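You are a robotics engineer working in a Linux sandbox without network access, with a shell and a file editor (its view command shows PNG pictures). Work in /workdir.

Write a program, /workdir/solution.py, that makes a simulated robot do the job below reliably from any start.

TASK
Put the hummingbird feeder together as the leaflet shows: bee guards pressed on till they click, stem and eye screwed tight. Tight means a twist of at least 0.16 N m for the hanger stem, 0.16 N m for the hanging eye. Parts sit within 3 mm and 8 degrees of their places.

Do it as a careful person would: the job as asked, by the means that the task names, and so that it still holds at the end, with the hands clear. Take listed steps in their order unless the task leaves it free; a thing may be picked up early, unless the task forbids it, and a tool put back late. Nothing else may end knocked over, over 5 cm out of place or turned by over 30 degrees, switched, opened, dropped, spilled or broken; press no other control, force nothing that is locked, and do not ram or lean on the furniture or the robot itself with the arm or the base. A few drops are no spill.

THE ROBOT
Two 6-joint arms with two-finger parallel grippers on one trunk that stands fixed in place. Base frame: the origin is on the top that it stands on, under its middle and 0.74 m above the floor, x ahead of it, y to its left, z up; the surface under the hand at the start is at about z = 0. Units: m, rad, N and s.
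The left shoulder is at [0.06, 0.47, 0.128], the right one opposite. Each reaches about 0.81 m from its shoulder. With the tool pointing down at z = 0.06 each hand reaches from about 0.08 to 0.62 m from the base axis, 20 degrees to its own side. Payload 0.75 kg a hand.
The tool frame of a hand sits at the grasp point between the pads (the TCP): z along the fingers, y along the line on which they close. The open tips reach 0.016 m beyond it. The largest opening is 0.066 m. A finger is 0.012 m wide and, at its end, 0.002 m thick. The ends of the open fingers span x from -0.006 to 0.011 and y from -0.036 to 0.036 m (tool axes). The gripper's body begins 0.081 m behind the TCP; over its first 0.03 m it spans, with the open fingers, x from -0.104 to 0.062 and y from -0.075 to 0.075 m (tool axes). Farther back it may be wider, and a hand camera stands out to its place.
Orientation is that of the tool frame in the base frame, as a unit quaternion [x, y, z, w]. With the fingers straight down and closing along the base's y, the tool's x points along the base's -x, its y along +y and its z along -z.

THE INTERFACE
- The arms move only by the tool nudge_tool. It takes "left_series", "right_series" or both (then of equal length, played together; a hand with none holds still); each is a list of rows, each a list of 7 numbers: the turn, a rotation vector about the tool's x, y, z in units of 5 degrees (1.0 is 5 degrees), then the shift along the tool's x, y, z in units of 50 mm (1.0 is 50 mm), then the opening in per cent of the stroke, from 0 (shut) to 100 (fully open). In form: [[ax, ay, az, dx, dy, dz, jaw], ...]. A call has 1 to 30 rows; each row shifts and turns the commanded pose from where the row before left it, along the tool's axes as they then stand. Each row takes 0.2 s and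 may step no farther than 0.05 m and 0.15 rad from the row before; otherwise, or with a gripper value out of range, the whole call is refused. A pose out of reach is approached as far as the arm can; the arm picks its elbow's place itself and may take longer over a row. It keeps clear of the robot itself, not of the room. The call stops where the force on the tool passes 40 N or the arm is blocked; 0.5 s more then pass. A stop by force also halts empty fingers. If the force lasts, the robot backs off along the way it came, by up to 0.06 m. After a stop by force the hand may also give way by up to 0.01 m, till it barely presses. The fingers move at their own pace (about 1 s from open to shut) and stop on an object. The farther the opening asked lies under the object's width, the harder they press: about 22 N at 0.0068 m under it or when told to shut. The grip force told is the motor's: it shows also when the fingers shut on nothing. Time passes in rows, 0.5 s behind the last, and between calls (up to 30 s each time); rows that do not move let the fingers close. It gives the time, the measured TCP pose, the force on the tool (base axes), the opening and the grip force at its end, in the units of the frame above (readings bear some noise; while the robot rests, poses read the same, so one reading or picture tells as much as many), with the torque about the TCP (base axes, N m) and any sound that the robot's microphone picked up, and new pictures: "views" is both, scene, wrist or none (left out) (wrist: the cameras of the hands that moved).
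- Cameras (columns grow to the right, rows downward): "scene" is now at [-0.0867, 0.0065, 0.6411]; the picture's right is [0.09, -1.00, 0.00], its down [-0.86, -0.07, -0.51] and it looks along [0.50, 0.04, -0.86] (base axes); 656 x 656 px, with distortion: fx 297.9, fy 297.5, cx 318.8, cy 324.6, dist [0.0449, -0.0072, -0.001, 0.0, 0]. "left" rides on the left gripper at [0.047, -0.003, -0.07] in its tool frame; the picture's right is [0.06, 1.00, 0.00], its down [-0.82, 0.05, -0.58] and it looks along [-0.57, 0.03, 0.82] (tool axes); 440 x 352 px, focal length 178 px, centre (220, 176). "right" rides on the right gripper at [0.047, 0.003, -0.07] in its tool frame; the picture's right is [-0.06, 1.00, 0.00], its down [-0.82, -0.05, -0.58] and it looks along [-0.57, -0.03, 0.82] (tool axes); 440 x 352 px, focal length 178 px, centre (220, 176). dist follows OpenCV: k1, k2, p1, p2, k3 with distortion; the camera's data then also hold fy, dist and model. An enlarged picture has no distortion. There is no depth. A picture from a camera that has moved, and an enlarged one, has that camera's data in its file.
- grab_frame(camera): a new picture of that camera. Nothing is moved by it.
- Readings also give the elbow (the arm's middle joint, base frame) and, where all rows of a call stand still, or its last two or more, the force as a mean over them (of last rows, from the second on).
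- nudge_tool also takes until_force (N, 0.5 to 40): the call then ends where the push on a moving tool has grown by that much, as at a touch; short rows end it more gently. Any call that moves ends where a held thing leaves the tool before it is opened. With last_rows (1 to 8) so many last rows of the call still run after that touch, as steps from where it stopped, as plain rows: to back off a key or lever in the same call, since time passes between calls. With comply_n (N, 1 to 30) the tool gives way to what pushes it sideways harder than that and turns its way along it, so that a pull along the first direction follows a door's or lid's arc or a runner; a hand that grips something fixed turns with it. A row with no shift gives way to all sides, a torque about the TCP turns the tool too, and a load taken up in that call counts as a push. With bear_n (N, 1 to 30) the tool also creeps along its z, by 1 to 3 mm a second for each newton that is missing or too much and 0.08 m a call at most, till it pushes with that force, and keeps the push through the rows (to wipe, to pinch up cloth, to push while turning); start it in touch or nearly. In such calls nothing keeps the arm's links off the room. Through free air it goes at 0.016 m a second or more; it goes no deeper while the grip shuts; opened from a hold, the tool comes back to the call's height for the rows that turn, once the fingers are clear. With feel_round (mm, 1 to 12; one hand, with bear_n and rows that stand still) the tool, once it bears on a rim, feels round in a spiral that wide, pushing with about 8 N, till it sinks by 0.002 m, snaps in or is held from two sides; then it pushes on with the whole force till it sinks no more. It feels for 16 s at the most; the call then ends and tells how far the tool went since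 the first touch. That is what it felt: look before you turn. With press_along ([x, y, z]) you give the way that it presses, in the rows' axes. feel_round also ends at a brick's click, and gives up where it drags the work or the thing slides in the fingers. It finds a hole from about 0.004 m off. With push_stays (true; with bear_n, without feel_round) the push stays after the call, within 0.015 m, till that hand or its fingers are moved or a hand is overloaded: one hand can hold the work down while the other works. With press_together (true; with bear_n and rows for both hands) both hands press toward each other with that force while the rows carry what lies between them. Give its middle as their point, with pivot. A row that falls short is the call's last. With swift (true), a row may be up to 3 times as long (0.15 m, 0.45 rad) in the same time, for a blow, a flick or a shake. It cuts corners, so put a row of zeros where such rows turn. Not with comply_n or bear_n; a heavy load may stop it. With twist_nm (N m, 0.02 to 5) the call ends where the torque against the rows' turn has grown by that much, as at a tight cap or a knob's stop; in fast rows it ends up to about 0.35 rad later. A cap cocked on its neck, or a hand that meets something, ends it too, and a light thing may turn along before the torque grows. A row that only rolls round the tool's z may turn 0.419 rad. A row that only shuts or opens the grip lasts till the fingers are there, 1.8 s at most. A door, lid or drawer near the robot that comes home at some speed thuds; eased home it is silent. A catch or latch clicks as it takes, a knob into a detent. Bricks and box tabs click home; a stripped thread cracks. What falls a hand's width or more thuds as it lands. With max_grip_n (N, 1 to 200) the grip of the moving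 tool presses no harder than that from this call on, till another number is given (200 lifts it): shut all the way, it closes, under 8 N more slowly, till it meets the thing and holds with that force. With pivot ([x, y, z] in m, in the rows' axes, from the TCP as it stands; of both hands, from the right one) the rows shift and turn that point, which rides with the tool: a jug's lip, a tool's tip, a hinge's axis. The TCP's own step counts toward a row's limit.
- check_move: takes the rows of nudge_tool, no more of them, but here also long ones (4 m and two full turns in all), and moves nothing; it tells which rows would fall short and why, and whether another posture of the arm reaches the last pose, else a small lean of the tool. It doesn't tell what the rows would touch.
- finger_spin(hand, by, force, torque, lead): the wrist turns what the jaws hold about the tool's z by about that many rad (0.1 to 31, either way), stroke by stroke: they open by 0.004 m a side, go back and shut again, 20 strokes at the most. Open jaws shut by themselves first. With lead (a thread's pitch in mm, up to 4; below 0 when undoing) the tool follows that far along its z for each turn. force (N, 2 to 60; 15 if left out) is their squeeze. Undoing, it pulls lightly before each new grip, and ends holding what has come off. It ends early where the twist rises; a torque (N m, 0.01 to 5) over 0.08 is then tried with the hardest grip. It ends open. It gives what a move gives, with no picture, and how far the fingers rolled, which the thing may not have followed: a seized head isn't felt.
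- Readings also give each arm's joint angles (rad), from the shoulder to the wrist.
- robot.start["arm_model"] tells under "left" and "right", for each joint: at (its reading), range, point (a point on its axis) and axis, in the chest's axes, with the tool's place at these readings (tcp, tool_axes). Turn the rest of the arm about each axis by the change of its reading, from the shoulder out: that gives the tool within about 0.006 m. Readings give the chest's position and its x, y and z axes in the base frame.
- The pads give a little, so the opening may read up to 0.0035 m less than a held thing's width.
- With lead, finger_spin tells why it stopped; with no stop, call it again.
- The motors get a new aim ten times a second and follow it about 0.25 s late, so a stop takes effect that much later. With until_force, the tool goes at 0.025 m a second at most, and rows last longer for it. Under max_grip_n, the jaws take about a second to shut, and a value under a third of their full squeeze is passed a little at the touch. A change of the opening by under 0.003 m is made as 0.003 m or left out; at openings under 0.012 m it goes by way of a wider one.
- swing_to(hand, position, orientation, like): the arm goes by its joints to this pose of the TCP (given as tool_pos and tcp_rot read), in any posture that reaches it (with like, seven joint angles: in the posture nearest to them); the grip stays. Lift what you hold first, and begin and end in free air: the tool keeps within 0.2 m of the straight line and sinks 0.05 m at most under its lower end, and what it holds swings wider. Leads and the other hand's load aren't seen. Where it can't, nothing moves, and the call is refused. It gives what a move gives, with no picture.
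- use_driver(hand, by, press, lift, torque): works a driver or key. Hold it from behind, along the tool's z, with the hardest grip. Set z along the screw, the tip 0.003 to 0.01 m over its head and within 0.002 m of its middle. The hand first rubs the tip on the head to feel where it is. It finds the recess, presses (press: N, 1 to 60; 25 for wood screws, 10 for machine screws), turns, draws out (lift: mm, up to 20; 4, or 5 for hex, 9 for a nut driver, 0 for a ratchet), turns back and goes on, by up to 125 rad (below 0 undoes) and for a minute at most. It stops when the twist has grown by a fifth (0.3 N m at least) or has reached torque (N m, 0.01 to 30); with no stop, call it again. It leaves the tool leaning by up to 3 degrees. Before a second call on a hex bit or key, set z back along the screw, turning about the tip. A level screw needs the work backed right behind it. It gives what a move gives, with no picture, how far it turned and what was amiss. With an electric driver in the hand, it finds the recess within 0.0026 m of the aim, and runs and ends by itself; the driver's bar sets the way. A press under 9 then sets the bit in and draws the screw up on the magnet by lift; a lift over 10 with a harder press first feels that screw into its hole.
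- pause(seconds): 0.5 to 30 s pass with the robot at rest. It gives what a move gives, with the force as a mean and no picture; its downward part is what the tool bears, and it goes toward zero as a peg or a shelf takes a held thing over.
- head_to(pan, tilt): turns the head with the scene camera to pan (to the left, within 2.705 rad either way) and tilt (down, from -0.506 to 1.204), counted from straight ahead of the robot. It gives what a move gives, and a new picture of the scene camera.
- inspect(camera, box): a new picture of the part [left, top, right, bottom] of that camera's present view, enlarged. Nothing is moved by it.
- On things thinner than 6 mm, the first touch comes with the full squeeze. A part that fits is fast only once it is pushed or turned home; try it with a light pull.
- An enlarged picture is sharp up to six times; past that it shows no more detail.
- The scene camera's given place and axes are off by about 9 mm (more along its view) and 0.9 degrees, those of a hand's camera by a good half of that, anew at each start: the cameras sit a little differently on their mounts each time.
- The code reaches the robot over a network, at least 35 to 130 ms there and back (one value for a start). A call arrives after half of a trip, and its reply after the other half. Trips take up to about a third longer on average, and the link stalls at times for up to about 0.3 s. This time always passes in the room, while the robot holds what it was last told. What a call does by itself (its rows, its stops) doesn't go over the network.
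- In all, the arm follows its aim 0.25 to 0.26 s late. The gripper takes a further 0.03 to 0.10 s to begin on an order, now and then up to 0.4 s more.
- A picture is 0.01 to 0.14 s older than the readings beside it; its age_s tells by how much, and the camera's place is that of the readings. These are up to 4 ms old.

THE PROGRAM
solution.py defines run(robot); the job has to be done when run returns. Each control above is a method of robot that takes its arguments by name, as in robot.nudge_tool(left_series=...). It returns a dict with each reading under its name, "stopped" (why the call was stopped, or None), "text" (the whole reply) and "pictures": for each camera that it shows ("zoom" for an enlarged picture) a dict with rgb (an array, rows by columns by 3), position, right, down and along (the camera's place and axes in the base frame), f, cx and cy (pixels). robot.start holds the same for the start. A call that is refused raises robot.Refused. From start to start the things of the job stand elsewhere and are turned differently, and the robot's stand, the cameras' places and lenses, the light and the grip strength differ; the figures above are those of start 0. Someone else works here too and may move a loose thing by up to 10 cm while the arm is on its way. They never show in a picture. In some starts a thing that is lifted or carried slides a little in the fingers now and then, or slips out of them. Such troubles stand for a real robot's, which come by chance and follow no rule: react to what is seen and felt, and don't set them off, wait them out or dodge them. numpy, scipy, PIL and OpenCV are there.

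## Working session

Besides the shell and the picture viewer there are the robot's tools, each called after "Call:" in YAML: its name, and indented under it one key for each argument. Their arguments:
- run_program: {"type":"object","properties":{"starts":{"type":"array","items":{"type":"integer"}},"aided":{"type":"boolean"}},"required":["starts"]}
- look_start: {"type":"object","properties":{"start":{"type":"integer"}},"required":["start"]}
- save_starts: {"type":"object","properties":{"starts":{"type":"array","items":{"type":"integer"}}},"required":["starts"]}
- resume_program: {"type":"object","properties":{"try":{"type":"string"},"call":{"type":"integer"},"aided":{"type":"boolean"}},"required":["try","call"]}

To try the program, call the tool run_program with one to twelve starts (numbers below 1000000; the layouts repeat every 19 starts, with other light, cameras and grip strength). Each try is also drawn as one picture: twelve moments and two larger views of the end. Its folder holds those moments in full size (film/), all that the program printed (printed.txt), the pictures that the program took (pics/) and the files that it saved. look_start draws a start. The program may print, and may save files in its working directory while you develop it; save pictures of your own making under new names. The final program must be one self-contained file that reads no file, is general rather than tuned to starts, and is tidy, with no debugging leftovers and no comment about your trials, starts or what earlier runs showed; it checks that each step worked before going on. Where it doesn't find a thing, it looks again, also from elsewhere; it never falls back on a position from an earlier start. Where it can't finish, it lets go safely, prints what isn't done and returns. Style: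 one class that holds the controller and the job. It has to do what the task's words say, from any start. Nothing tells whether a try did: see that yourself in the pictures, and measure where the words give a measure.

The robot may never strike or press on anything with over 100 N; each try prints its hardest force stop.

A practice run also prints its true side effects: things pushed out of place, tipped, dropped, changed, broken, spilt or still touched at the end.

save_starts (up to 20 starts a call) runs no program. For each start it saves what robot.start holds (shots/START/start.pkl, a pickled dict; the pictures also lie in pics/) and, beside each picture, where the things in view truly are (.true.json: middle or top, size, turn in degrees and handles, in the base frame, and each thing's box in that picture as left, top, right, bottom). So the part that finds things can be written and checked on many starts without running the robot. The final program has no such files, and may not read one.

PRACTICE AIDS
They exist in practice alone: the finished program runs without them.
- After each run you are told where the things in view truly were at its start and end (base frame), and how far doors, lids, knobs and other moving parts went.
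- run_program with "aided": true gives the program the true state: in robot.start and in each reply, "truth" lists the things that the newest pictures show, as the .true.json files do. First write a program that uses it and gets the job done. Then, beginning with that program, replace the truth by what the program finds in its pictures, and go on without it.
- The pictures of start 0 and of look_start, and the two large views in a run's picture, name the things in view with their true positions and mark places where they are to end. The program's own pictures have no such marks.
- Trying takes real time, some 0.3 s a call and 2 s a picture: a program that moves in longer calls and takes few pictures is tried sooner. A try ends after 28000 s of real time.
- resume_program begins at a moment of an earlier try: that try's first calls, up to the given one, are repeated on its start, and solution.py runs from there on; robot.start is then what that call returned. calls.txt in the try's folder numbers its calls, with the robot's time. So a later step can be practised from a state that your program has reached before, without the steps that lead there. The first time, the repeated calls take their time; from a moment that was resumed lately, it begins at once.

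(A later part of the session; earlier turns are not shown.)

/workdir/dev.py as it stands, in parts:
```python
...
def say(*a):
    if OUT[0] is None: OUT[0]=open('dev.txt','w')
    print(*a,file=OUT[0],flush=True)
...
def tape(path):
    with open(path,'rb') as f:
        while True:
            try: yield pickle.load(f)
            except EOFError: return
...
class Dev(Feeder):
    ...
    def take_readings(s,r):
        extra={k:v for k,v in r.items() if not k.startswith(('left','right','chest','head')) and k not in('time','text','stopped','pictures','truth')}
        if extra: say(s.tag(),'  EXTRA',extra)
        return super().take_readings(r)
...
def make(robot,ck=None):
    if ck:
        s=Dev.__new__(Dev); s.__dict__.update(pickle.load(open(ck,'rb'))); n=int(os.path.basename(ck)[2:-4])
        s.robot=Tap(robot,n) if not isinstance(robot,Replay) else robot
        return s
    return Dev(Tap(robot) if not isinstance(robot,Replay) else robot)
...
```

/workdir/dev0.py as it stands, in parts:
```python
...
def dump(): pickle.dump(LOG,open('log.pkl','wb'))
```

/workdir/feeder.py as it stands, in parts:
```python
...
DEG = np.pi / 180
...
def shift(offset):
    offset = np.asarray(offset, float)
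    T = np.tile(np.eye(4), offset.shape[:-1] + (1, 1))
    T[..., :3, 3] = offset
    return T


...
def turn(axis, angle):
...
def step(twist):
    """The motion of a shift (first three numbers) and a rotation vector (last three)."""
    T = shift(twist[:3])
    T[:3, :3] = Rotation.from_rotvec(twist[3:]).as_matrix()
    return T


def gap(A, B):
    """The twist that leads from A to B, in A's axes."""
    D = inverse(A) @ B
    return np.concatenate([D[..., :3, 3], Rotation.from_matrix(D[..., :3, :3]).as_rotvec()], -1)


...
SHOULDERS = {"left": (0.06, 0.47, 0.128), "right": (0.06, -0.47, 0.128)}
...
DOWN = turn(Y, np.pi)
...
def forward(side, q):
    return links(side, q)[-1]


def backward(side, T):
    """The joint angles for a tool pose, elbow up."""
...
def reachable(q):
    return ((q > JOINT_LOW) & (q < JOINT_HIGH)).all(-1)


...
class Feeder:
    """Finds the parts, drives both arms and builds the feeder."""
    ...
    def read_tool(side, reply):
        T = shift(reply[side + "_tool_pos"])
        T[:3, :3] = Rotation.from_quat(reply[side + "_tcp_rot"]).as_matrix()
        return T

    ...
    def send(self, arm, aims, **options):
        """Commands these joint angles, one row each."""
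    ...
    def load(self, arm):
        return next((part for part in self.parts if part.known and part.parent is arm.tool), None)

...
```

```bash
cd /workdir && python3 - <<'E'
from dev import *
for name,kw,r,n in tape('runs/008_start12/tape.pkl'):
    if n in(54,56,57): print(n,'\n'.join(l for l in r['text'].split('\n') if not l.startswith(('right','chest','head','truth'))), len(kw['left_series']))
E
cut -c1-190 runs/008_start8/dev.txt | sed -n '/CHECKPOINT start/,$p' | grep -v bias
```

```text
54 time: 78.2
left_tool_pos: [0.1825, -0.0056, 0.0577]
left_tcp_rot: [0.904, -0.427, 0.018, -0.006]
left_contact_force: [0.5, -3.6, -2.1]
left_ft_torque: [0.06, -0.01, -0.01]
left_width: 0.0188
left_grip_force: 33.2
left_joint angles: [1.333, 0.538, 0.0, 1.365, -0.038, 1.225, -2.679]
left_elbow: [0.108, 0.271, 0.355]
left joints allow a turn about the tool's z of: [0.349, -5.585] 9
56 time: 79.3
left_tool_pos: [0.1817, -0.0059, 0.0565]
left_tcp_rot: [0.904, -0.428, 0.019, -0.004]
left_contact_force: [0.1, -2.4, -0.7]
left_ft_torque: [0.06, 0.01, -0.03]
left_width: 0.0188
left_grip_force: 33.0
left_joint angles: [1.335, 0.538, 0.0, 1.372, -0.038, 1.215, -2.679]
left_elbow: [0.108, 0.271, 0.355]
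left hand out of reach, approached as far as the arm can: row 1 (row 1: the arm would meet the robot's body; short by 0.011 m and 0.017 rad)
left joints allow a turn about the tool's z of: [0.349, -5.585] 4
57 time: 80.2
left_tool_pos: [0.1815, -0.0049, 0.056]
left_tcp_rot: [0.904, -0.428, 0.018, -0.006]
left_contact_force: [-0.1, 0.1, -1.6]
left_ft_torque: [0.0, 0.0, 0.0]
left_width: 0.0188
left_grip_force: 32.8
left_joint angles: [1.335, 0.536, 0.0, 1.374, -0.038, 1.218, -2.679]
left_elbow: [0.108, 0.271, 0.355]
left hand out of reach, approached as far as the arm can: row 1 (row 1: the arm would meet the robot's body; short by 0.017 m and 0.017 rad)
left joints allow a turn about the tool's z of: [0.0, -5.585] 4
[39 60s] CHECKPOINT start
[39 60s] prepare
[39 60s] relay moat13
[39 60s] pick left moat13 [251  -8  21]/180
[40 64s]   drive l [253  -9  63] e [ 2.5 -1.4  1.7] dq [  4   6 -17  -1  10  -1] lag [ -8  -3  23  -2 -10   6] F [0.7, -1.1, 0.5] 
[41 64s]   obs left z1.0 moat13 True share 0.96/113 d [-0.46  0.71  0.08] [-0. -0.  0.] err [-2.4 -2.5 -0.1] tilt 0
[42 65s]   drive l [252  -9  27] e [ 1.  -1.6  3.8] dq [-1 -4 -6  5  2  6] lag [ -7   1  22  -7 -12   0] F [-0.1, -1.1, 1.3] 
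[43 66s]   drive l [251  -7  20] e [ 0.4  0.6 -1. ] dq [-1  0  3  5 -3 -1] lag [ 6  0 19 -5 -9 -2] F [0.3, 0.1, 0.0] 
[44 67s]   drive l [251  -7  20] e [ 0.9  0.4 -1.2] dq [ 1  1  3  3 -5 -4] lag [ 5  0 -4 -9  3  0] F [-0.3, 2.2, -0.2] 
[45 67s]   drive l [250  -6  20] e [-0.1  1.1 -1.1] dq [ 0  0  4  2 -1 -4] lag [ -7 -13  -7 -10   3  10] F [-0.5, 0.6, -1.2] 
[46 68s]   drive l [250  -7  20] e [-0.5  0.6 -0.7] dq [-1  1  1  2  1  0] lag [ -6 -14  -9 -12   1  10] F [-0.6, 1.5, -1.7] 
[47 69s]   drive l [251  -9  22] e [ 0.5 -1.9  1.2] dq [-1  0 -4  2 -4  2] lag [  6 -13  -5 -14  -5   7] F [-0.7, 1.6, -0.6] 
[48 70s]   drive l [249  -5  18] e [-1.4  2.8 -3.1] dq [ 2  1 10 -6  0  3] lag [ 4  0  9 -8  3  6] F [0.0, -2.6, 1.2] 
[50 71s]   obs left z2.7 moat13 True share 0.88/338 d [0.36 0.07 0.09] [0.1 0.1 0.7] err [-1.6 -2.9 -0. ] tilt 0
[51 73s]   drive l [248  -1  52] e [-1.1  1.6 -5.3] dq [ 0 10  1 -1  5  3] lag [  4 -23  -6  -7  -1   1] F [0.1, 0.1, -1.7] 
[51 73s] put_down left moat13 [350 100   0]/0
[52 76s]   drive l [342  96  61] e [-0.8 -2.2  3.3] dq [-3 -7  0 -3 -4 -2] lag [  7 -16   9  -5  -1   0] F [2.8, -2.4, -0.5] 
[53 76s]   obs left z2.7 moat13 True share 1.00/339 d [-0.01  0.04 -0.04] [ 0.1  0.  -0.1] err [-0.8 -4.2  0.3] tilt 1
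[54 78s]   drive l [344  97  24] e [ 0.6 -1.   4. ] dq [ 1 -7 -3 -5  2 -1] lag [ 6  7 12 -2 -3  0] F [-0.4, -1.1, 0.5] 
[55 79s]   drive l [343  98  20] e [-0.3  0.4 -0.1] dq [ 0 -3  5 -1 -5  0] lag [-8  9  7 -1  2 -1] F [0.4, 0.4, 0.8] 
[56 80s]   drive l [342  98  18] e [-0.9 -0.2  2. ] dq [-2 -2 -4  1 10 -3] lag [-6 11 -2 -2 -8  2] F [-1.6, 1.9, 4.0] 
[58 82s]   drive l [343  98  66] e [-0.2  0.1 -1.3] dq [ 1  0  5 -3 -6 -1] lag [  5 -16 -10  -1   5   1] F [-0.6, 0.0, -0.8] 
[58 82s] relay dish0 [array([0.19, 0.  , 0.  ])]
[58 82s] pick left dish0 [530 351  24]/180
[59 86s]   drive l [529 350  93] e [-0.8 -1.4 -2.5] dq [  5   9  -5 -20   8  14] lag [  0   1  -5  18  -4 -15] F [-3.1, 0.1, -2.0] 
[60 86s]   obs left z1.0 dish0 True share 1.00/54 d [ 0.46 -2.27 -0.02] [-0.   0.1  0. ] err [-0.6 -4.4  1.4] tilt 0
[61 87s]   drive l [530 347  27] e [-0.6 -2.5  1.5] dq [-2 -1 -4 -9  6  2] lag [ -6   2  10  18  -5 -10] F [0.8, 0.2, 1.1] 
[62 88s]   drive l [530 348  24] e [-0.5 -1.9 -0.4] dq [-2 -2  5 -6 -7  0] lag [ 2  3  6 24  2 -8] F [0.8, -0.2, 1.1] 
[63 89s]   drive l [530 350  22] e [-0.2  0.1 -2.4] dq [-2  3  4  7 -6 -1] lag [ 5  0 -9 17  3 -7] F [-2.0, 1.0, -0.1] 
[64 90s]   drive l [530 347  22] e [-1.1 -2.5 -1.5] dq [ -2   3   1 -11  -1   0] lag [  6 -18 -10  10   3  -8] F [-1.0, 0.6, -1.8] 
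[65 90s]   drive l [531 350  23] e [-0.   0.5 -1.2] dq [ 0  2  1  2 -2 -1] lag [  6 -21 -11  15   4  -8] F [-0.4, 0.1, -1.3] 
[66 91s]   drive l [531 349  25] e [ 0.6 -0.5  1.3] dq [-1  2 -8  0  9 -4] lag [  7 -22  -3   9  -5  -4] F [-1.2, -0.1, -0.9] 
[67 92s]   drive l [531 349  25] e [ 0.4 -0.7  1.1] dq [ 2  1 -6 -9  7 13] lag [  4 -24  12  18  -5  -3] F [2.3, -0.3, -0.5] 
[69 93s]   obs left z2.9 dish0 True share 0.97/232 d [-0.2   0.1   0.52] [0.3 0.2 5.1] err [-0.1 -4.7  1.5] tilt 0
[70 95s]   drive l [530 350  62] e [-1.3  1.3 -2.9] dq [  1  -2  13   3 -11   3] lag [  2 -22 -16  15   6  -5] F [-0.6, -0.6, -2.7] 
[70 95s] put_down left dish0 [190   0   0]/0
[71 100s]   drive l [188   3  64] e [ 1.2  1.9 -0.7] dq [ -4  -6  13  18 -10 -11] lag [ -2   7  -2 -10   6  11] F [-0.3, -0.7, 0.2] 
[72 100s]   obs left z2.9 dish0 True share 0.97/229 d [0.04 0.09 0.28] [-0.2  0.1  0.6] err [-1.8 -3.2  1. ] tilt 1
[73 102s]   drive l [189   2  28] e [2.1 0.3 0.3] dq [ 0  2 -4 10  5 -2] lag [  3   5   6 -12   1  13] F [0.3, -0.5, -0.7] 
[74 102s]   drive l [188   2  27] e [ 0.7  0.7 -0. ] dq [1 0 0 2 2 1] lag [ -3 -22   6 -14  -1   9] F [2.1, -2.9, -1.5] 
[75 103s]   drive l [187   1  24] e [ 0.5 -0.2  1.2] dq [ 1 -3  1  1 -2  4] lag [ -4   8   4 -14   1   6] F [-0.5, 0.0, 3.0] 
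[77 106s]   drive l [187   1  76] e [ 0.  -0.3  1.6] dq [ 1 -2 -2 -3  2 -7] lag [ -4 -20 -10 -11   2  -1] F [-0.8, 0.2, -2.2] 
[77 106s] CHECKPOINT prepared
[77 106s] fetch cover
[77 106s] pick left cover1 [267 325  23]/180
[78 111s]   drive l [269 324  67] e [ 1.8 -0.7  3.6] dq [ -5 -18   4  11 -11   4] lag [ 8 -2  2  4 10 -5] F [0.5, -2.1, 0.1] 
[79 111s]   obs left z1.0 cover1 True share 0.94/719 d [-0.26 -0.8   2.23] [ 0.3 -0.1  0.1] err [-0.8 -4.5 -0.1] tilt 0
[80 112s]   drive l [266 322  27] e [-0.1 -1.6  1.7] dq [  6  -5  -1 -21   1   8] lag [  2  10   3   7   8 -11] F [0.0, -0.8, 0.4] 
[81 113s]   drive l [267 323  23] e [ 0.4 -0.4 -0.2] dq [ 2  0  0 -4 -4 -1] lag [ -6  10   3  10  11 -10] F [0.2, 0.2, 1.5] 
[83 114s]   obs left z1.0 cover1 True share 0.74/704 d [ 0.18  0.7  -0.09] [-0.1 -0.1 -0.5] err [-0.  -3.9 -0.2] tilt 0
[84 116s]   drive l [266 323  63] e [-0.6 -0.4  0.5] dq [-4 -8  6  1 -7 -4] lag [ -2  -2 -16   7   9  -2] F [0.2, 0.2, -2.1] 
[84 116s] fetch -> left w [34.5, 66.0]
[84 116s] CHECKPOINT cover held
```

View /workdir/runs/008_start12/film.png

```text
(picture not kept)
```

```bash
cd /workdir && python3 - <<'E'
from dev import *
for run in ('008_start12','008_start8','008_start0'):
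    T=list(tape(f'runs/{run}/tape.pkl')); S=T[0][2]
    for side in SHOULDERS:
        aim=Feeder.read_tool(side,S); print(run,side,'start',S[side+'_tool_pos'],S[side+'_tcp_rot']); E=[]
        for name,kw,r,n in T[1:56]:
            if name=='nudge_tool' and side+'_series' in kw:
                for row in kw[side+'_series']: aim=aim@step(np.r_[np.array(row[3:6])*0.05,np.array(row[:3])*5*DEG])
                R=Feeder.read_tool(side,r); E.append(np.r_[(R-aim)[:3,3],Rotation.from_matrix(R[:3,:3]@aim[:3,:3].T).as_rotvec()]*1000)
        E=np.array(E); print('  first',E[0],'mean',E[1:].mean(0),'sd',E[1:].std(0))
for run in ('007_start12','007_start7'):
    L=pickle.load(open(f'runs/{run}/log.pkl','rb'))
    for side in SHOULDERS:
        E=[]
        for l in L[1:]:
            if l[0]=='nudge_tool' and side+'_series' in l[1]:
                R=Feeder.read_tool(side,l[2]); p,Ra=l[3][side]; E.append(np.r_[R[:3,3]-p,Rotation.from_matrix(R[:3,:3]@Ra.T).as_rotvec()]*1000)
        E=np.array(E); print(run,side,L[0][2][side+'_tcp_rot'],'first',E[0],'med',np.median(E[1:],0))
E
```

```text
008_start12 left start [0.3949, 0.4717, 0.2023] [0.0, 1.0, 0.0, -0.009]
  first [ 2.45  0.66  0.71 -0.11 -9.    0.26] mean [ 1.71  2.11 -5.46 20.75 -4.87  2.62] sd [ 2.61  1.9   6.09 10.84  7.24  8.27]
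008_start12 right start [0.3521, -0.3946, 0.3046] [0.0, 1.0, -0.003, -0.009]
  first [1.04 0.9  0.7  2.07 1.03 2.38] mean [ 0.78 -1.88 -1.31 -5.74  0.5  -4.04] sd [1.13 2.36 0.73 3.58 4.72 6.7 ]
008_start8 left start [0.3348, 0.1114, 0.2126] [0.003, 1.0, 0.01, -0.008]
  first [  1.65  -0.19  -0.49 -15.53  -2.99   1.07] mean [ 1.21  0.02 -0.74  3.74 -4.42  1.77] sd [ 2.76  3.04  5.79 12.69  4.89  9.15]
008_start8 right start [0.3698, -0.1918, 0.214] [-0.003, 1.0, -0.007, -0.008]
  first [ 1.35  0.64 -1.09 11.82 -3.02  3.64] mean [ 0.12 -1.28  0.22  0.23  0.58  3.28] sd [1.63 1.86 1.73 6.7  1.69 8.88]
008_start0 left start [0.3205, 0.1494, 0.2138] [0.003, 1.0, 0.009, -0.007]
  first [ -0.05  -1.19  -1.29 -14.53  -5.    -3.04] mean [-0.72 -0.45 -0.41 -0.74  0.55 -2.82] sd [ 1.66  2.26  2.77 10.5   3.15  8.74]
008_start0 right start [0.3247, -0.1366, 0.2427] [-0.003, 1.0, -0.009, -0.007]
  first [ 0.05  0.75 -1.3  20.32 -4.99  5.12] mean [-0.65  0.04 -0.61  0.   -0.34 -0.01] sd [1.72 2.56 3.95 9.84 6.65 6.09]
007_start12 left [0.0, 1.0, 0.0, -0.009] first [ 2.5  0.7 -0.6 -6.  -8.   6. ] med [ 1.91  0.37 -1.01 11.29 -0.59 -1.58]
007_start12 right [0.0, 1.0, -0.003, -0.009] first [ 1.8  0.1 -1.2 18.  -8.  -2. ] med [  1.62  -2.3   -2.97 -13.49  -1.31   3.74]
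007_start7 left [0.001, 1.0, 0.008, -0.006] first [  1.4  -0.3  -4.9 -24.    2.   -2. ] med [ 0.37 -1.09 -0.69 -4.66  5.71 -1.53]
007_start7 right [-0.003, 1.0, -0.009, -0.007] first [ 2.9 -1.9 -5.2 24.  -8.  -4. ] med [ 5.96  0.71 -0.62  3.91  2.64 15.86]
```

```bash
cd /workdir && cat > solution.py <<'E'
import sys; sys.path.insert(0,'/workdir')
from dev import *
def quat(T): return Rotation.from_matrix(T[:3,:3]).as_quat().tolist()
def run(robot):
    s=make(robot); r=s.robot
    L,R=s.arms
    def swing(a,T):
        rep=s.take_readings(r.swing_to(hand=a.side,position=T[:3,3].tolist(),orientation=quat(T))); a.aim=backward(a.side,T)
        say('swing',rep['time'],rep['stopped'],'lag',(a.aim-a.q)*1000)
    def wave(a,tag,seq=(30,35,38,33,28,23,18,13,8,0,-30,-33,-25,-20,-15,-10,-5,0)):
        base=a.aim.copy(); say('wave',tag)
        for d in seq:
            s.send(a,[base+d*0.001*np.array([1,-1,1,1,-1,1])]); say('  %3d'%d,'q',np.round((a.q-base)*1000,1),'lag',np.round((a.aim-a.q)*1000,1))
    for a in s.arms: swing(a,shift([0.26,SHOULDERS[a.side][1],0.25])@DOWN)
    def check(a,T):
        A=forward(a.side,a.aim); d=gap(A,T)
        return r.check_move(**{a.side+'_series':[[*(d[3:]/(5*DEG)),*(d[:3]/0.05),100.]]})
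    rep=check(R,shift([0.08,-0.05,0.02])@DOWN); say({k:v for k,v in rep.items()})
    rep=check(R,shift([0.3,-0.2,0.02])@DOWN); say({k:v for k,v in rep.items()})
    swing(L,shift([0.26,0.0,0.13])@turn(Z,-1.0)@DOWN); wave(L,'work')
    s.take_readings(r.pause(seconds=3)); say('after pause',(L.aim-L.q)*1000)
    for k in range(2):
        s.send(R,[R.aim+0.02]); say('after other arm',(L.aim-L.q)*1000)
    wave(L,'again',(30,35,-30,-35,0))
    swing(L,shift([0.26,0.0,0.13])@turn(Z,1.0)@DOWN); wave(L,'yaw',(30,35,-30,-35,0))
    swing(L,shift([0.26,0.3,0.13])@DOWN); wave(L,'near',(30,35,-30,-35,0))
    swing(L,shift([0.56,0.47,0.13])@DOWN); wave(L,'far',(30,35,-30,-35,0))
E
```

```text
(no output)
```

Call:
run_program:
  starts: [12]
  aided: true

```text
start 12: the program ran to its end; ended at 50 s after 49 calls; force stops 0; side effects: none; picture: runs/009_start12/film.png
truly, at the start (base frame, m): feeder dish middle [0.372, 0.002, 0.032], turned -87.0 degrees; feeder cover middle [0.392, 0.373, 0.014], turned 134.0 degrees; feeder flower middle [0.186, -0.172, 0.008], turned 58.0 degrees; feeder flower middle [0.343, -0.305, 0.008], turned -41.0 degrees; feeder flower middle [0.167, -0.347, 0.008], turned 135.0 degrees; feeder flower middle [0.554, 0.107, 0.008], turned 37.0 degrees; feeder flower middle [0.416, -0.405, 0.008], turned 171.0 degrees; ant moat middle [0.362, 0.176, 0.012], turned 17.0 degrees; bee guard middle [0.342, -0.484, 0.008], turned 166.0 degrees; bee guard middle [0.262, -0.12, 0.008], turned 22.0 degrees; bee guard middle [0.295, 0.126, 0.008], turned -169.0 degrees; bee guard middle [0.363, -0.216, 0.008], turned -50.0 degrees; bee guard middle [0.418, -0.33, 0.008], turned 18.0 degrees; hanger stem middle [0.406,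 -0.135, 0.01], turned 35.0 degrees; hanging eye middle [0.449, -0.248, 0.008], turned -120.0 degrees; hummingbird feeder leaflet middle [0.651, -0.261, 0.133], turned -96.0 degrees
truly, at the end (base frame, m): feeder dish middle [0.372, 0.002, 0.032], turned -87.0 degrees; feeder cover middle [0.392, 0.373, 0.014], turned 134.0 degrees; feeder flower middle [0.186, -0.172, 0.008], turned 58.0 degrees; feeder flower middle [0.343, -0.305, 0.008], turned -41.0 degrees; feeder flower middle [0.167, -0.347, 0.008], turned 135.0 degrees; feeder flower middle [0.554, 0.107, 0.008], turned 37.0 degrees; feeder flower middle [0.416, -0.405, 0.008], turned 171.0 degrees; ant moat middle [0.362, 0.176, 0.012], turned 17.0 degrees; bee guard middle [0.342, -0.484, 0.008], turned 166.0 degrees; bee guard middle [0.262, -0.12, 0.008], turned 22.0 degrees; bee guard middle [0.295, 0.126, 0.008], turned -169.0 degrees; bee guard middle [0.363, -0.216, 0.008], turned -50.0 degrees; bee guard middle [0.418, -0.33, 0.008], turned 18.0 degrees; hanger stem middle [0.406, -0.135, 0.01], turned 35.0 degrees; hanging eye middle [0.449, -0.248, 0.008], turned -120.0 degrees
```

```bash
cd /workdir && cat runs/009_start12/dev.txt | cut -c1-900
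```

```text
swing 1.5 None lag [  0.   -13.71  -0.14   0.     1.85   0.  ]
swing 2.9 None lag [ -5.36 -13.84   1.25   1.91  -3.42  -7.17]
{'stopped': None, 'text': "right hand would fall short: row 1 (row 1: the arm would meet the robot's body; short by 0.145 m and 0.0 rad; no clear posture reaches the last pose from here; it does with the tool turned by [0.0, 0.524, 0.0] rad about the base axes)", 'right hand would fall short': "row 1 (row 1: the arm would meet the robot's body; short by 0.145 m and 0.0 rad; no clear posture reaches the last pose from here; it does with the tool turned by [0.0, 0.524, 0.0] rad about the base axes)", 'truth': [{'name': 'feeder dish', 'centre': [0.372, 0.002, 0.032], 'size': [0.158, 0.154, 0.064], 'yaw': -87.0, 'tilt': 0, 'foot_top_z': [0.0, 0.064]}, {'name': 'feeder cover', 'centre': [0.392, 0.373, 0.014], 'size': [0.209, 0.209, 0.029], 'yaw': 134.0, 'tilt': 0, 'foot_top_z': [-0.001, 0.028]}, {'name': 'feeder flower', 'centre': [0.186, -0.172, 0.008], 'size': [0.035, 0.033, 0.015], 'yaw': 
{'stopped': None, 'text': 'every row is in reach', 'every row is in reach': '', 'truth': [{'name': 'feeder dish', 'centre': [0.372, 0.002, 0.032], 'size': [0.158, 0.154, 0.064], 'yaw': -87.0, 'tilt': 0, 'foot_top_z': [0.0, 0.064]}, {'name': 'feeder cover', 'centre': [0.392, 0.373, 0.014], 'size': [0.209, 0.209, 0.029], 'yaw': 134.0, 'tilt': 0, 'foot_top_z': [-0.001, 0.028]}, {'name': 'feeder flower', 'centre': [0.186, -0.172, 0.008], 'size': [0.035, 0.033, 0.015], 'yaw': 58.0, 'tilt': 0, 'foot_top_z': [0.0, 0.015]}, {'name': 'feeder flower', 'centre': [0.343, -0.305, 0.008], 'size': [0.035, 0.033, 0.015], 'yaw': -41.0, 'tilt': 0, 'foot_top_z': [0.0, 0.015]}, {'name': 'feeder flower', 'centre': [0.167, -0.347, 0.008], 'size': [0.035, 0.033, 0.015], 'yaw':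 135.0, 'tilt': 0, 'foot_top_z': [0.0, 0.015]}, {'name': 'feeder flower', 'centre': [0.554, 0.107, 0.008], 'size': [0.035, 0.033, 0.015]
swing 5.4 None lag [ -1.69 -10.42 -13.9    0.65  -5.66  -5.06]
wave work
   30 q [ 27.    4.   36.6  24.5 -29.8  26.1] lag [  3.  -34.   -6.6   5.5  -0.2   3.9]
   35 q [ 28.1  -5.1  46.9  34.6 -41.1  26. ] lag [  6.9 -29.9 -11.9   0.4   6.1   9. ]
   38 q [ 32.1  -5.5  46.9  35.4 -35.3  30. ] lag [  5.9 -32.5  -8.9   2.6  -2.7   8. ]
   33 q [ 32.2  -5.   45.5  35.4 -34.3  30.2] lag [  0.8 -28.  -12.5  -2.4   1.3   2.8]
   28 q [ 32.5  -5.5  46.2  31.4 -32.5  30.9] lag [ -4.5 -22.5 -18.2  -3.4   4.5  -2.9]
   23 q [ 28.1  -6.8  47.3  27.  -32.9  25.2] lag [ -5.1 -16.2 -24.3  -4.    9.9  -2.2]
   18 q [ 24.5  -5.2  34.2  20.1 -18.9  21.6] lag [ -6.5 -12.8 -16.2  -2.1   0.9  -3.6]
   13 q [ 16.2  -4.8  31.3  20.  -16.4  13.3] lag [ -3.2  -8.2 -18.3  -7.    3.4  -0.3]
    8 q [14.1  3.2 20.5 11.  -5.1 12.1] lag [ -6.1 -11.2 -12.5  -3.   -2.9  -4.1]
    0 q [ 3.   9.2 15.5  5.9  0.2  2.4] lag [ -3.   -9.2 -15.5  -5.9  -0.2  -2.4]
  -30 q [-28.4  37.7 -10.2 -26.5  26.  -25.1] lag [ -1.6  -7.7 -19.8  -3.5   4.   -4.9]
  -33 q [-28.7  39.7 -13.6 -26.6  27.4 -29.9] lag [ -4.3  -6.7 -19.4  -6.4   5.6  -3.1]
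  -25 q [-28.8  38.7 -12.2 -26.6  27.  -30. ] lag [  3.8 -13.7 -12.8   1.6  -2.    5. ]
  -20 q [-28.4  40.1 -14.4 -20.9  27.3 -29.9] lag [  8.4 -20.1  -5.6   0.9  -7.3   9.9]
  -15 q [-21.8  39.8 -12.9 -17.3  16.  -20.8] lag [  6.8 -24.8  -2.1   2.3  -1.    5.8]
  -10 q [-15.6  39.6 -10.7 -12.6  15.  -14.9] lag [  5.6 -29.6   0.7   2.6  -5.    4.9]
   -5 q [-9.3 37.3  0.7 -8.3  4.2 -8.8] lag [  4.3 -32.3  -5.7   3.3   0.8   3.8]
    0 q [-4.6 38.5 -1.4 -3.7  6.  -4.5] lag [  4.6 -38.5   1.4   3.7  -6.    4.5]
after pause [  4.14 -36.4   -0.51   2.42  -4.67   4.13]
after other arm [  4.06 -35.97  -0.92   2.42  -4.68   4.06]
after other arm [  3.88 -36.06  -0.43   2.43  -5.05   4.83]
wave again
   30 q [ 29.4   7.8  29.1  26.1 -24.9  21.3] lag [  0.6 -37.8   0.9   3.9  -5.1   8.7]
   35 q [ 30.    0.3  37.9  33.4 -36.   30. ] lag [  5.  -35.3  -2.9   1.6   1.    5. ]
  -30 q [-29.4  33.7  -3.7 -23.9  20.4 -26.2] lag [ -0.6  -3.7 -26.3  -6.1   9.6  -3.8]
  -35 q [-29.6  43.4 -16.5 -27.4  33.7 -28.1] lag [ -5.4  -8.4 -18.5  -7.6   1.3  -6.9]
    0 q [-3.5 37.8 -0.1 -3.4  8.3 -6.1] lag [  3.5 -37.8   0.1   3.4  -8.3   6.1]
swing 33.0 None lag [  2.68 -30.22 -10.12  -0.37   2.14  -7.37]
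wave yaw
   30 q [ 25.8   4.   31.6  27.5 -25.5  21.6] lag [  4.2 -34.   -1.6   2.5  -4.5   8.4]
   35 q [ 25.7   2.7  33.7  37.8 -29.7  29.4] lag [  9.3 -37.7   1.3  -2.8  -5.3   5.6]
  -30 q [-32.9  37.  -10.8 -24.8  25.  -28.4] lag [  2.9  -7.  -19.2  -5.2   5.   -1.6]
  -35 q [-33.4  47.5 -24.3 -30.2  37.4 -31.5] lag [ -1.6 -12.5 -10.7  -4.8  -2.4  -3.5]
    0 q [ 0.3 35.6  1.9 -2.   2.6 -3.8] lag [ -0.3 -35.6  -1.9   2.   -2.6   3.8]
swing 39.5 None lag [  0.6  -17.82   2.39   1.35  -4.53   4.13]
wave near
   30 q [ 21.7 -13.1  27.   28.2 -20.8  17.5] lag [  8.3 -16.9   3.    1.8  -9.2  12.5]
   35 q [ 30.8 -22.1  38.9  32.9 -36.   34.7] lag [  4.2 -12.9  -3.9   2.1   1.    0.3]
  -30 q [-27.3  30.6 -12.4 -21.5  28.2 -28. ] lag [ -2.7  -0.6 -17.6  -8.5   1.8  -2. ]
  -35 q [-29.8  32.9 -14.9 -29.   30.1 -30. ] lag [ -5.2   2.1 -20.1  -6.    4.9  -5. ]
    0 q [-3.4 15.8 -0.9 -6.   3.9 -3.3] lag [  3.4 -15.8   0.9   6.   -3.9   3.3]
swing 45.8 None lag [  2.77  -5.59 -21.63  -1.88   5.21   8.98]
wave far
   30 q [ 25.6   4.4  32.2  28.4 -29.2  22. ] lag [  4.4 -34.4  -2.2   1.6  -0.8   8. ]
   35 q [ 29.7   1.7  35.9  36.5 -32.6  28.9] lag [  5.3 -36.7  -0.9  -1.5  -2.4   6.1]
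  -30 q [-29.9  33.   -3.6 -23.5  22.  -23.6] lag [ -0.1  -3.  -26.4  -6.5   8.   -6.4]
  -35 q [-30.4  43.5 -18.2 -29.9  31.9 -31.7] lag [ -4.6  -8.5 -16.8  -5.1   3.1  -3.3]
    0 q [-4.1 39.8 -6.3 -2.2 10.5 -5.9] lag [  4.1 -39.8   6.3   2.2 -10.5   5.9]
```

```bash
cd /workdir && cat > solution.py <<'E'
import sys,re; sys.path.insert(0,'/workdir')
from dev import *
def quat(T): return Rotation.from_matrix(T[:3,:3]).as_quat().tolist()
def run(robot):
    s=make(robot); r=s.robot; s.VERB=0
    L,R=s.arms
    def swing(a,T):
        rep=s.take_readings(r.swing_to(hand=a.side,position=T[:3,3].tolist(),orientation=quat(T))); a.aim=backward(a.side,T)
        say('swing',rep['time'],rep['stopped'],'lag',(a.aim-a.q)*1000)
    for a in s.arms: swing(a,forward(a.side,a.q+np.array([0,-.015,-.008,0,0,0])))
    for a in s.arms: swing(a,shift([0.26,SHOULDERS[a.side][1],0.25])@DOWN)
    out=[]
    def probe(a,centre,bearing,yaw,tilt,z,r0,r1):
        u=np.array([np.cos(bearing*DEG),np.sin(bearing*DEG),0]); O=turn(Z,(bearing+yaw)*DEG)@DOWN@turn(Y,tilt*DEG)
        A,B=[shift(np.r_[centre,z]+u*x)@O for x in (r0,r1)]
        q=backward(a.side,A)
        if not reachable(q) or abs(backward(a.side,B)[5]-q[5])>2 or abs(backward(a.side,B)[5])>3: return
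        P=np.concatenate([forward(a.side,np.linspace(a.aim,q,9)),[B]]); d=gap(P[:-1],P[1:])
        t=r.check_move(**{a.side+'_series':np.c_[d[:,3:]/(5*DEG),d[:,:3]/0.05,np.full(len(d),60.)].tolist()})['text']
        m=re.search(r'row (\d+): (.*?); short by ([\d.]+) m and ([\d.]+)',t)
        out.append((centre,bearing,yaw,tilt,z,r0,r1,t))
        say(centre,bearing,yaw,tilt,z,'->',(m.group(1),m.group(2)[-22:],round(r1+float(m.group(3)),3),m.group(4)) if m else t[:60])
    for b in (0,-45,-90):
        for yaw in range(0,360,30): probe(R,(0,0),b,yaw,0,0.018,0.25,0.02)
    for z in (0.06,0.12,0.2):
        for yaw in range(0,360,45): probe(R,(0,0),0,yaw,0,z,0.28,0.02)
    for yaw in (0,180):
        for tilt in (-45,-30,-15,15,30,45): probe(R,(0,0),-45,yaw,tilt,0.018,0.25,0.02)
    for b in (0,45,90):
        for yaw in range(0,360,45): probe(R,(0.06,-0.47),b,yaw,0,0.018,0.28,0.1)
    pickle.dump(out,open('probe.pkl','wb'))
E
```

```text
(no output)
```

Call:
run_program:
  starts: [12]

```text
start 12: the program ran to its end; ended at 17 s after 90 calls; force stops 0; side effects: none; picture: runs/010_start12/film.png
truly, at the start (base frame, m): feeder dish middle [0.372, 0.002, 0.032], turned -87.0 degrees; feeder cover middle [0.392, 0.373, 0.014], turned 134.0 degrees; feeder flower middle [0.186, -0.172, 0.008], turned 58.0 degrees; feeder flower middle [0.343, -0.305, 0.008], turned -41.0 degrees; feeder flower middle [0.167, -0.347, 0.008], turned 135.0 degrees; feeder flower middle [0.554, 0.107, 0.008], turned 37.0 degrees; feeder flower middle [0.416, -0.405, 0.008], turned 171.0 degrees; ant moat middle [0.362, 0.176, 0.012], turned 17.0 degrees; bee guard middle [0.342, -0.484, 0.008], turned 166.0 degrees; bee guard middle [0.262, -0.12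, 0.008], turned 22.0 degrees; bee guard middle [0.295, 0.126, 0.008], turned -169.0 degrees; bee guard middle [0.363, -0.216, 0.008], turned -50.0 degrees; bee guard middle [0.418, -0.33, 0.008], turned 18.0 degrees; hanger stem middle [0.406, -0.135, 0.01], turned 35.0 degrees; hanging eye middle [0.449, -0.248, 0.008], turned -120.0 degrees; hummingbird feeder leaflet middle [0.651, -0.261, 0.133], turned -96.0 degrees
truly, at the end (base frame, m): feeder dish middle [0.372, 0.002, 0.032], turned -87.0 degrees; feeder cover middle [0.392, 0.373, 0.014], turned 134.0 degrees; feeder flower middle [0.186, -0.172, 0.008], turned 58.0 degrees; feeder flower middle [0.343, -0.305, 0.008], turned -41.0 degrees; feeder flower middle [0.167, -0.347, 0.008], turned 135.0 degrees; feeder flower middle [0.554, 0.107, 0.008], turned 37.0 degrees; feeder flower middle [0.416, -0.405, 0.008], turned 171.0 degrees; ant moat middle [0.362, 0.176, 0.012], turned 17.0 degrees; bee guard middle [0.342, -0.484, 0.008], turned 166.0 degrees; bee guard middle [0.262, -0.12, 0.008], turned 22.0 degrees; bee guard middle [0.295, 0.126, 0.008], turned -169.0 degrees; bee guard middle [0.363, -0.216, 0.008], turned -50.0 degrees; bee guard middle [0.418, -0.33, 0.008], turned 18.0 degrees; hanger stem middle [0.406, -0.135, 0.01], turned 35.0 degrees; hanging eye middle [0.449, -0.248, 0.008], turned -120.0 degrees
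```

```bash
cd /workdir && head -4 runs/010_start12/dev.txt; tail -n +5 runs/010_start12/dev.txt | sed "s/'9', //; s/ meet the robot's body/B/; s/[\"'()]//g" | cut -c1-70 | paste - - - | column -t -s$'\t'
```

```text
swing 1.1 None lag [ -0.29 -15.65  -7.28  -0.02  -2.06  -0.29]
swing 1.9 None lag [  0.4  -15.22  -7.82  -1.03  -3.83   0.15]
swing 3.3 None lag [ -0.49 -11.02  -2.29  -0.     5.31  -0.49]
swing 4.7 None lag [ -9.28 -12.93   1.29   1.83  -4.39 -13.09]bash: column: command not found
```

```bash
cd /workdir; ls; cat runs/010_start12/dev.txt | cut -c1-170 | head -100
```

```text
__pycache__
ba.pkl
ba.py
dev.py
dev0.py
feeder.py
fing.py
kc.py
kin.py
mk.sh
mont.py
pics
runs
shots
solution.py
src
start0
t1.py
v
vis.py
swing 1.1 None lag [ -0.29 -15.65  -7.28  -0.02  -2.06  -0.29]
swing 1.9 None lag [  0.4  -15.22  -7.82  -1.03  -3.83   0.15]
swing 3.3 None lag [ -0.49 -11.02  -2.29  -0.     5.31  -0.49]
swing 4.7 None lag [ -9.28 -12.93   1.29   1.83  -4.39 -13.09]
(0, 0) 0 0 0 0.018 -> ('9', " meet the robot's body", 0.17, '0.0')
(0, 0) 0 30 0 0.018 -> ('9', " meet the robot's body", 0.17, '0.0')
(0, 0) 0 60 0 0.018 -> ('9', " meet the robot's body", 0.17, '0.0')
(0, 0) 0 90 0 0.018 -> ('9', " meet the robot's body", 0.17, '0.0')
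(0, 0) 0 120 0 0.018 -> ('9', " meet the robot's body", 0.17, '0.0')
(0, 0) 0 150 0 0.018 -> ('9', " meet the robot's body", 0.171, '0.0')
(0, 0) 0 180 0 0.018 -> ('9', " meet the robot's body", 0.171, '0.0')
(0, 0) 0 210 0 0.018 -> ('9', " meet the robot's body", 0.171, '0.0')
(0, 0) 0 300 0 0.018 -> ('9', " meet the robot's body", 0.17, '0.0')
(0, 0) 0 330 0 0.018 -> ('9', " meet the robot's body", 0.17, '0.0')
(0, 0) -45 0 0 0.018 -> ('9', " meet the robot's body", 0.195, '0.0')
(0, 0) -45 30 0 0.018 -> ('9', " meet the robot's body", 0.195, '0.0')
(0, 0) -45 60 0 0.018 -> ('9', " meet the robot's body", 0.195, '0.0')
(0, 0) -45 90 0 0.018 -> ('9', " meet the robot's body", 0.195, '0.0')
(0, 0) -45 120 0 0.018 -> ('9', " meet the robot's body", 0.196, '0.0')
(0, 0) -45 150 0 0.018 -> ('9', " meet the robot's body", 0.195, '0.0')
(0, 0) -45 180 0 0.018 -> ('9', " meet the robot's body", 0.195, '0.0')
(0, 0) -45 210 0 0.018 -> ('9', " meet the robot's body", 0.196, '0.0')
(0, 0) -45 240 0 0.018 -> ('9', " meet the robot's body", 0.196, '0.0')
(0, 0) -45 270 0 0.018 -> ('9', " meet the robot's body", 0.196, '0.0')
(0, 0) -45 330 0 0.018 -> ('9', " meet the robot's body", 0.195, '0.0')
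(0, 0) -90 30 0 0.018 -> ('6', " meet the robot's body", 0.03, '0.017')
(0, 0) -90 60 0 0.018 -> ('6', " meet the robot's body", 0.03, '0.017')
(0, 0) -90 90 0 0.018 -> ('6', " meet the robot's body", 0.03, '0.0')
(0, 0) -90 120 0 0.018 -> ('6', " meet the robot's body", 0.03, '0.017')
(0, 0) -90 150 0 0.018 -> ('6', " meet the robot's body", 0.03, '0.017')
(0, 0) -90 180 0 0.018 -> ('6', " meet the robot's body", 0.03, '0.035')
(0, 0) -90 210 0 0.018 -> ('6', " meet the robot's body", 0.03, '0.052')
(0, 0) -90 240 0 0.018 -> ('6', " meet the robot's body", 0.031, '0.052')
(0, 0) -90 270 0 0.018 -> ('6', " meet the robot's body", 0.031, '0.07')
(0, 0) -90 300 0 0.018 -> ('6', " meet the robot's body", 0.031, '0.087')
(0, 0) -90 330 0 0.018 -> ('6', " meet the robot's body", 0.03, '0.087')
(0, 0) 0 0 0 0.06 -> ('9', " meet the robot's body", 0.17, '0.0')
(0, 0) 0 45 0 0.06 -> ('9', " meet the robot's body", 0.17, '0.0')
(0, 0) 0 90 0 0.06 -> ('9', " meet the robot's body", 0.17, '0.0')
(0, 0) 0 135 0 0.06 -> ('9', " meet the robot's body", 0.17, '0.0')
(0, 0) 0 180 0 0.06 -> ('9', " meet the robot's body", 0.17, '0.0')
(0, 0) 0 225 0 0.06 -> ('9', " meet the robot's body", 0.171, '0.0')
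(0, 0) 0 315 0 0.06 -> ('9', " meet the robot's body", 0.17, '0.0')
(0, 0) 0 0 0 0.12 -> ('9', " meet the robot's body", 0.17, '0.0')
(0, 0) 0 45 0 0.12 -> ('9', " meet the robot's body", 0.17, '0.0')
(0, 0) 0 90 0 0.12 -> ('9', " meet the robot's body", 0.17, '0.0')
(0, 0) 0 135 0 0.12 -> ('9', " meet the robot's body", 0.17, '0.0')
(0, 0) 0 180 0 0.12 -> ('9', " meet the robot's body", 0.17, '0.0')
(0, 0) 0 225 0 0.12 -> ('9', " meet the robot's body", 0.171, '0.0')
(0, 0) 0 315 0 0.12 -> ('9', " meet the robot's body", 0.17, '0.0')
(0, 0) 0 0 0 0.2 -> ('9', " meet the robot's body", 0.17, '0.0')
(0, 0) 0 45 0 0.2 -> ('9', " meet the robot's body", 0.17, '0.0')
(0, 0) 0 90 0 0.2 -> ('9', " meet the robot's body", 0.17, '0.0')
(0, 0) 0 135 0 0.2 -> ('9', " meet the robot's body", 0.17, '0.0')
(0, 0) 0 180 0 0.2 -> ('9', " meet the robot's body", 0.17, '0.0')
(0, 0) 0 225 0 0.2 -> ('9', " meet the robot's body", 0.171, '0.0')
(0, 0) 0 315 0 0.2 -> ('9', " meet the robot's body", 0.17, '0.0')
(0, 0) -45 0 -45 0.018 -> ('8', " meet the robot's body", 0.08, '0.209')
(0, 0) -45 0 -30 0.018 -> ('8', " meet the robot's body", 0.055, '0.087')
(0, 0) -45 0 -15 0.018 -> ('9', " meet the robot's body", 0.247, '0.0')
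(0, 0) -45 0 15 0.018 -> ('9', " meet the robot's body", 0.142, '0.0')
(0, 0) -45 0 30 0.018 -> ('9', " meet the robot's body", 0.095, '0.0')
(0, 0) -45 0 45 0.018 -> ('9', " meet the robot's body", 0.055, '0.0')
(0, 0) -45 180 -45 0.018 -> ('9', " meet the robot's body", 0.054, '0.0')
(0, 0) -45 180 -30 0.018 -> ('9', " meet the robot's body", 0.095, '0.0')
(0, 0) -45 180 -15 0.018 -> ('9', " meet the robot's body", 0.145, '0.0')
(0, 0) -45 180 15 0.018 -> ('9', " meet the robot's body", 0.247, '0.0')
(0, 0) -45 180 30 0.018 -> ('8', " meet the robot's body", 0.055, '0.192')
(0, 0) -45 180 45 0.018 -> ('8', " meet the robot's body", 0.079, '0.314')
(0.06, -0.47) 0 0 0 0.018 -> ('9', " meet the robot's body", 0.138, '0.0')
(0.06, -0.47) 0 45 0 0.018 -> ('9', " meet the robot's body", 0.172, '0.0')
(0.06, -0.47) 0 90 0 0.018 -> ('9', " meet the robot's body", 0.172, '0.0')
(0.06, -0.47) 0 135 0 0.018 -> ('9', " meet the robot's body", 0.173, '0.0')
(0.06, -0.47) 0 225 0 0.018 -> ('9', " meet the robot's body", 0.17, '0.0')
(0.06, -0.47) 0 270 0 0.018 -> ('9', " meet the robot's body", 0.172, '0.0')
(0.06, -0.47) 0 315 0 0.018 -> ('9', " meet the robot's body", 0.173, '0.0')
(0.06, -0.47) 45 0 0 0.018 -> ('9', " meet the robot's body", 0.138, '0.0')
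(0.06, -0.47) 45 45 0 0.018 -> ('9', " meet the robot's body", 0.171, '0.0')
(0.06, -0.47) 45 90 0 0.018 -> ('9', " meet the robot's body", 0.177, '0.0')
(0.06, -0.47) 45 135 0 0.018 -> ('9', " meet the robot's body", 0.177, '0.0')
(0.06, -0.47) 45 225 0 0.018 -> ('9', " meet the robot's body", 0.17, '0.0')
(0.06, -0.47) 45 270 0 0.018 -> ('9', " meet the robot's body", 0.177, '0.0')
(0.06, -0.47) 45 315 0 0.018 -> ('9', " meet the robot's body", 0.177, '0.0')
(0.06, -0.47) 90 0 0 0.018 -> ('7', " meet the robot's body", 0.112, '0.035')
(0.06, -0.47) 90 45 0 0.018 -> ('7', " meet the robot's body", 0.112, '0.052')
(0.06, -0.47) 90 90 0 0.018 -> ('7', " meet the robot's body", 0.112, '0.07')
(0.06, -0.47) 90 135 0 0.018 -> ('7', " meet the robot's body", 0.111, '0.087')
(0.06, -0.47) 90 225 0 0.018 -> ('7', " meet the robot's body", 0.112, '0.017')
(0.06, -0.47) 90 270 0 0.018 -> ('7', " meet the robot's body", 0.112, '0.0')
(0.06, -0.47) 90 315 0 0.018 -> ('7', " meet the robot's body", 0.112, '0.017')
```

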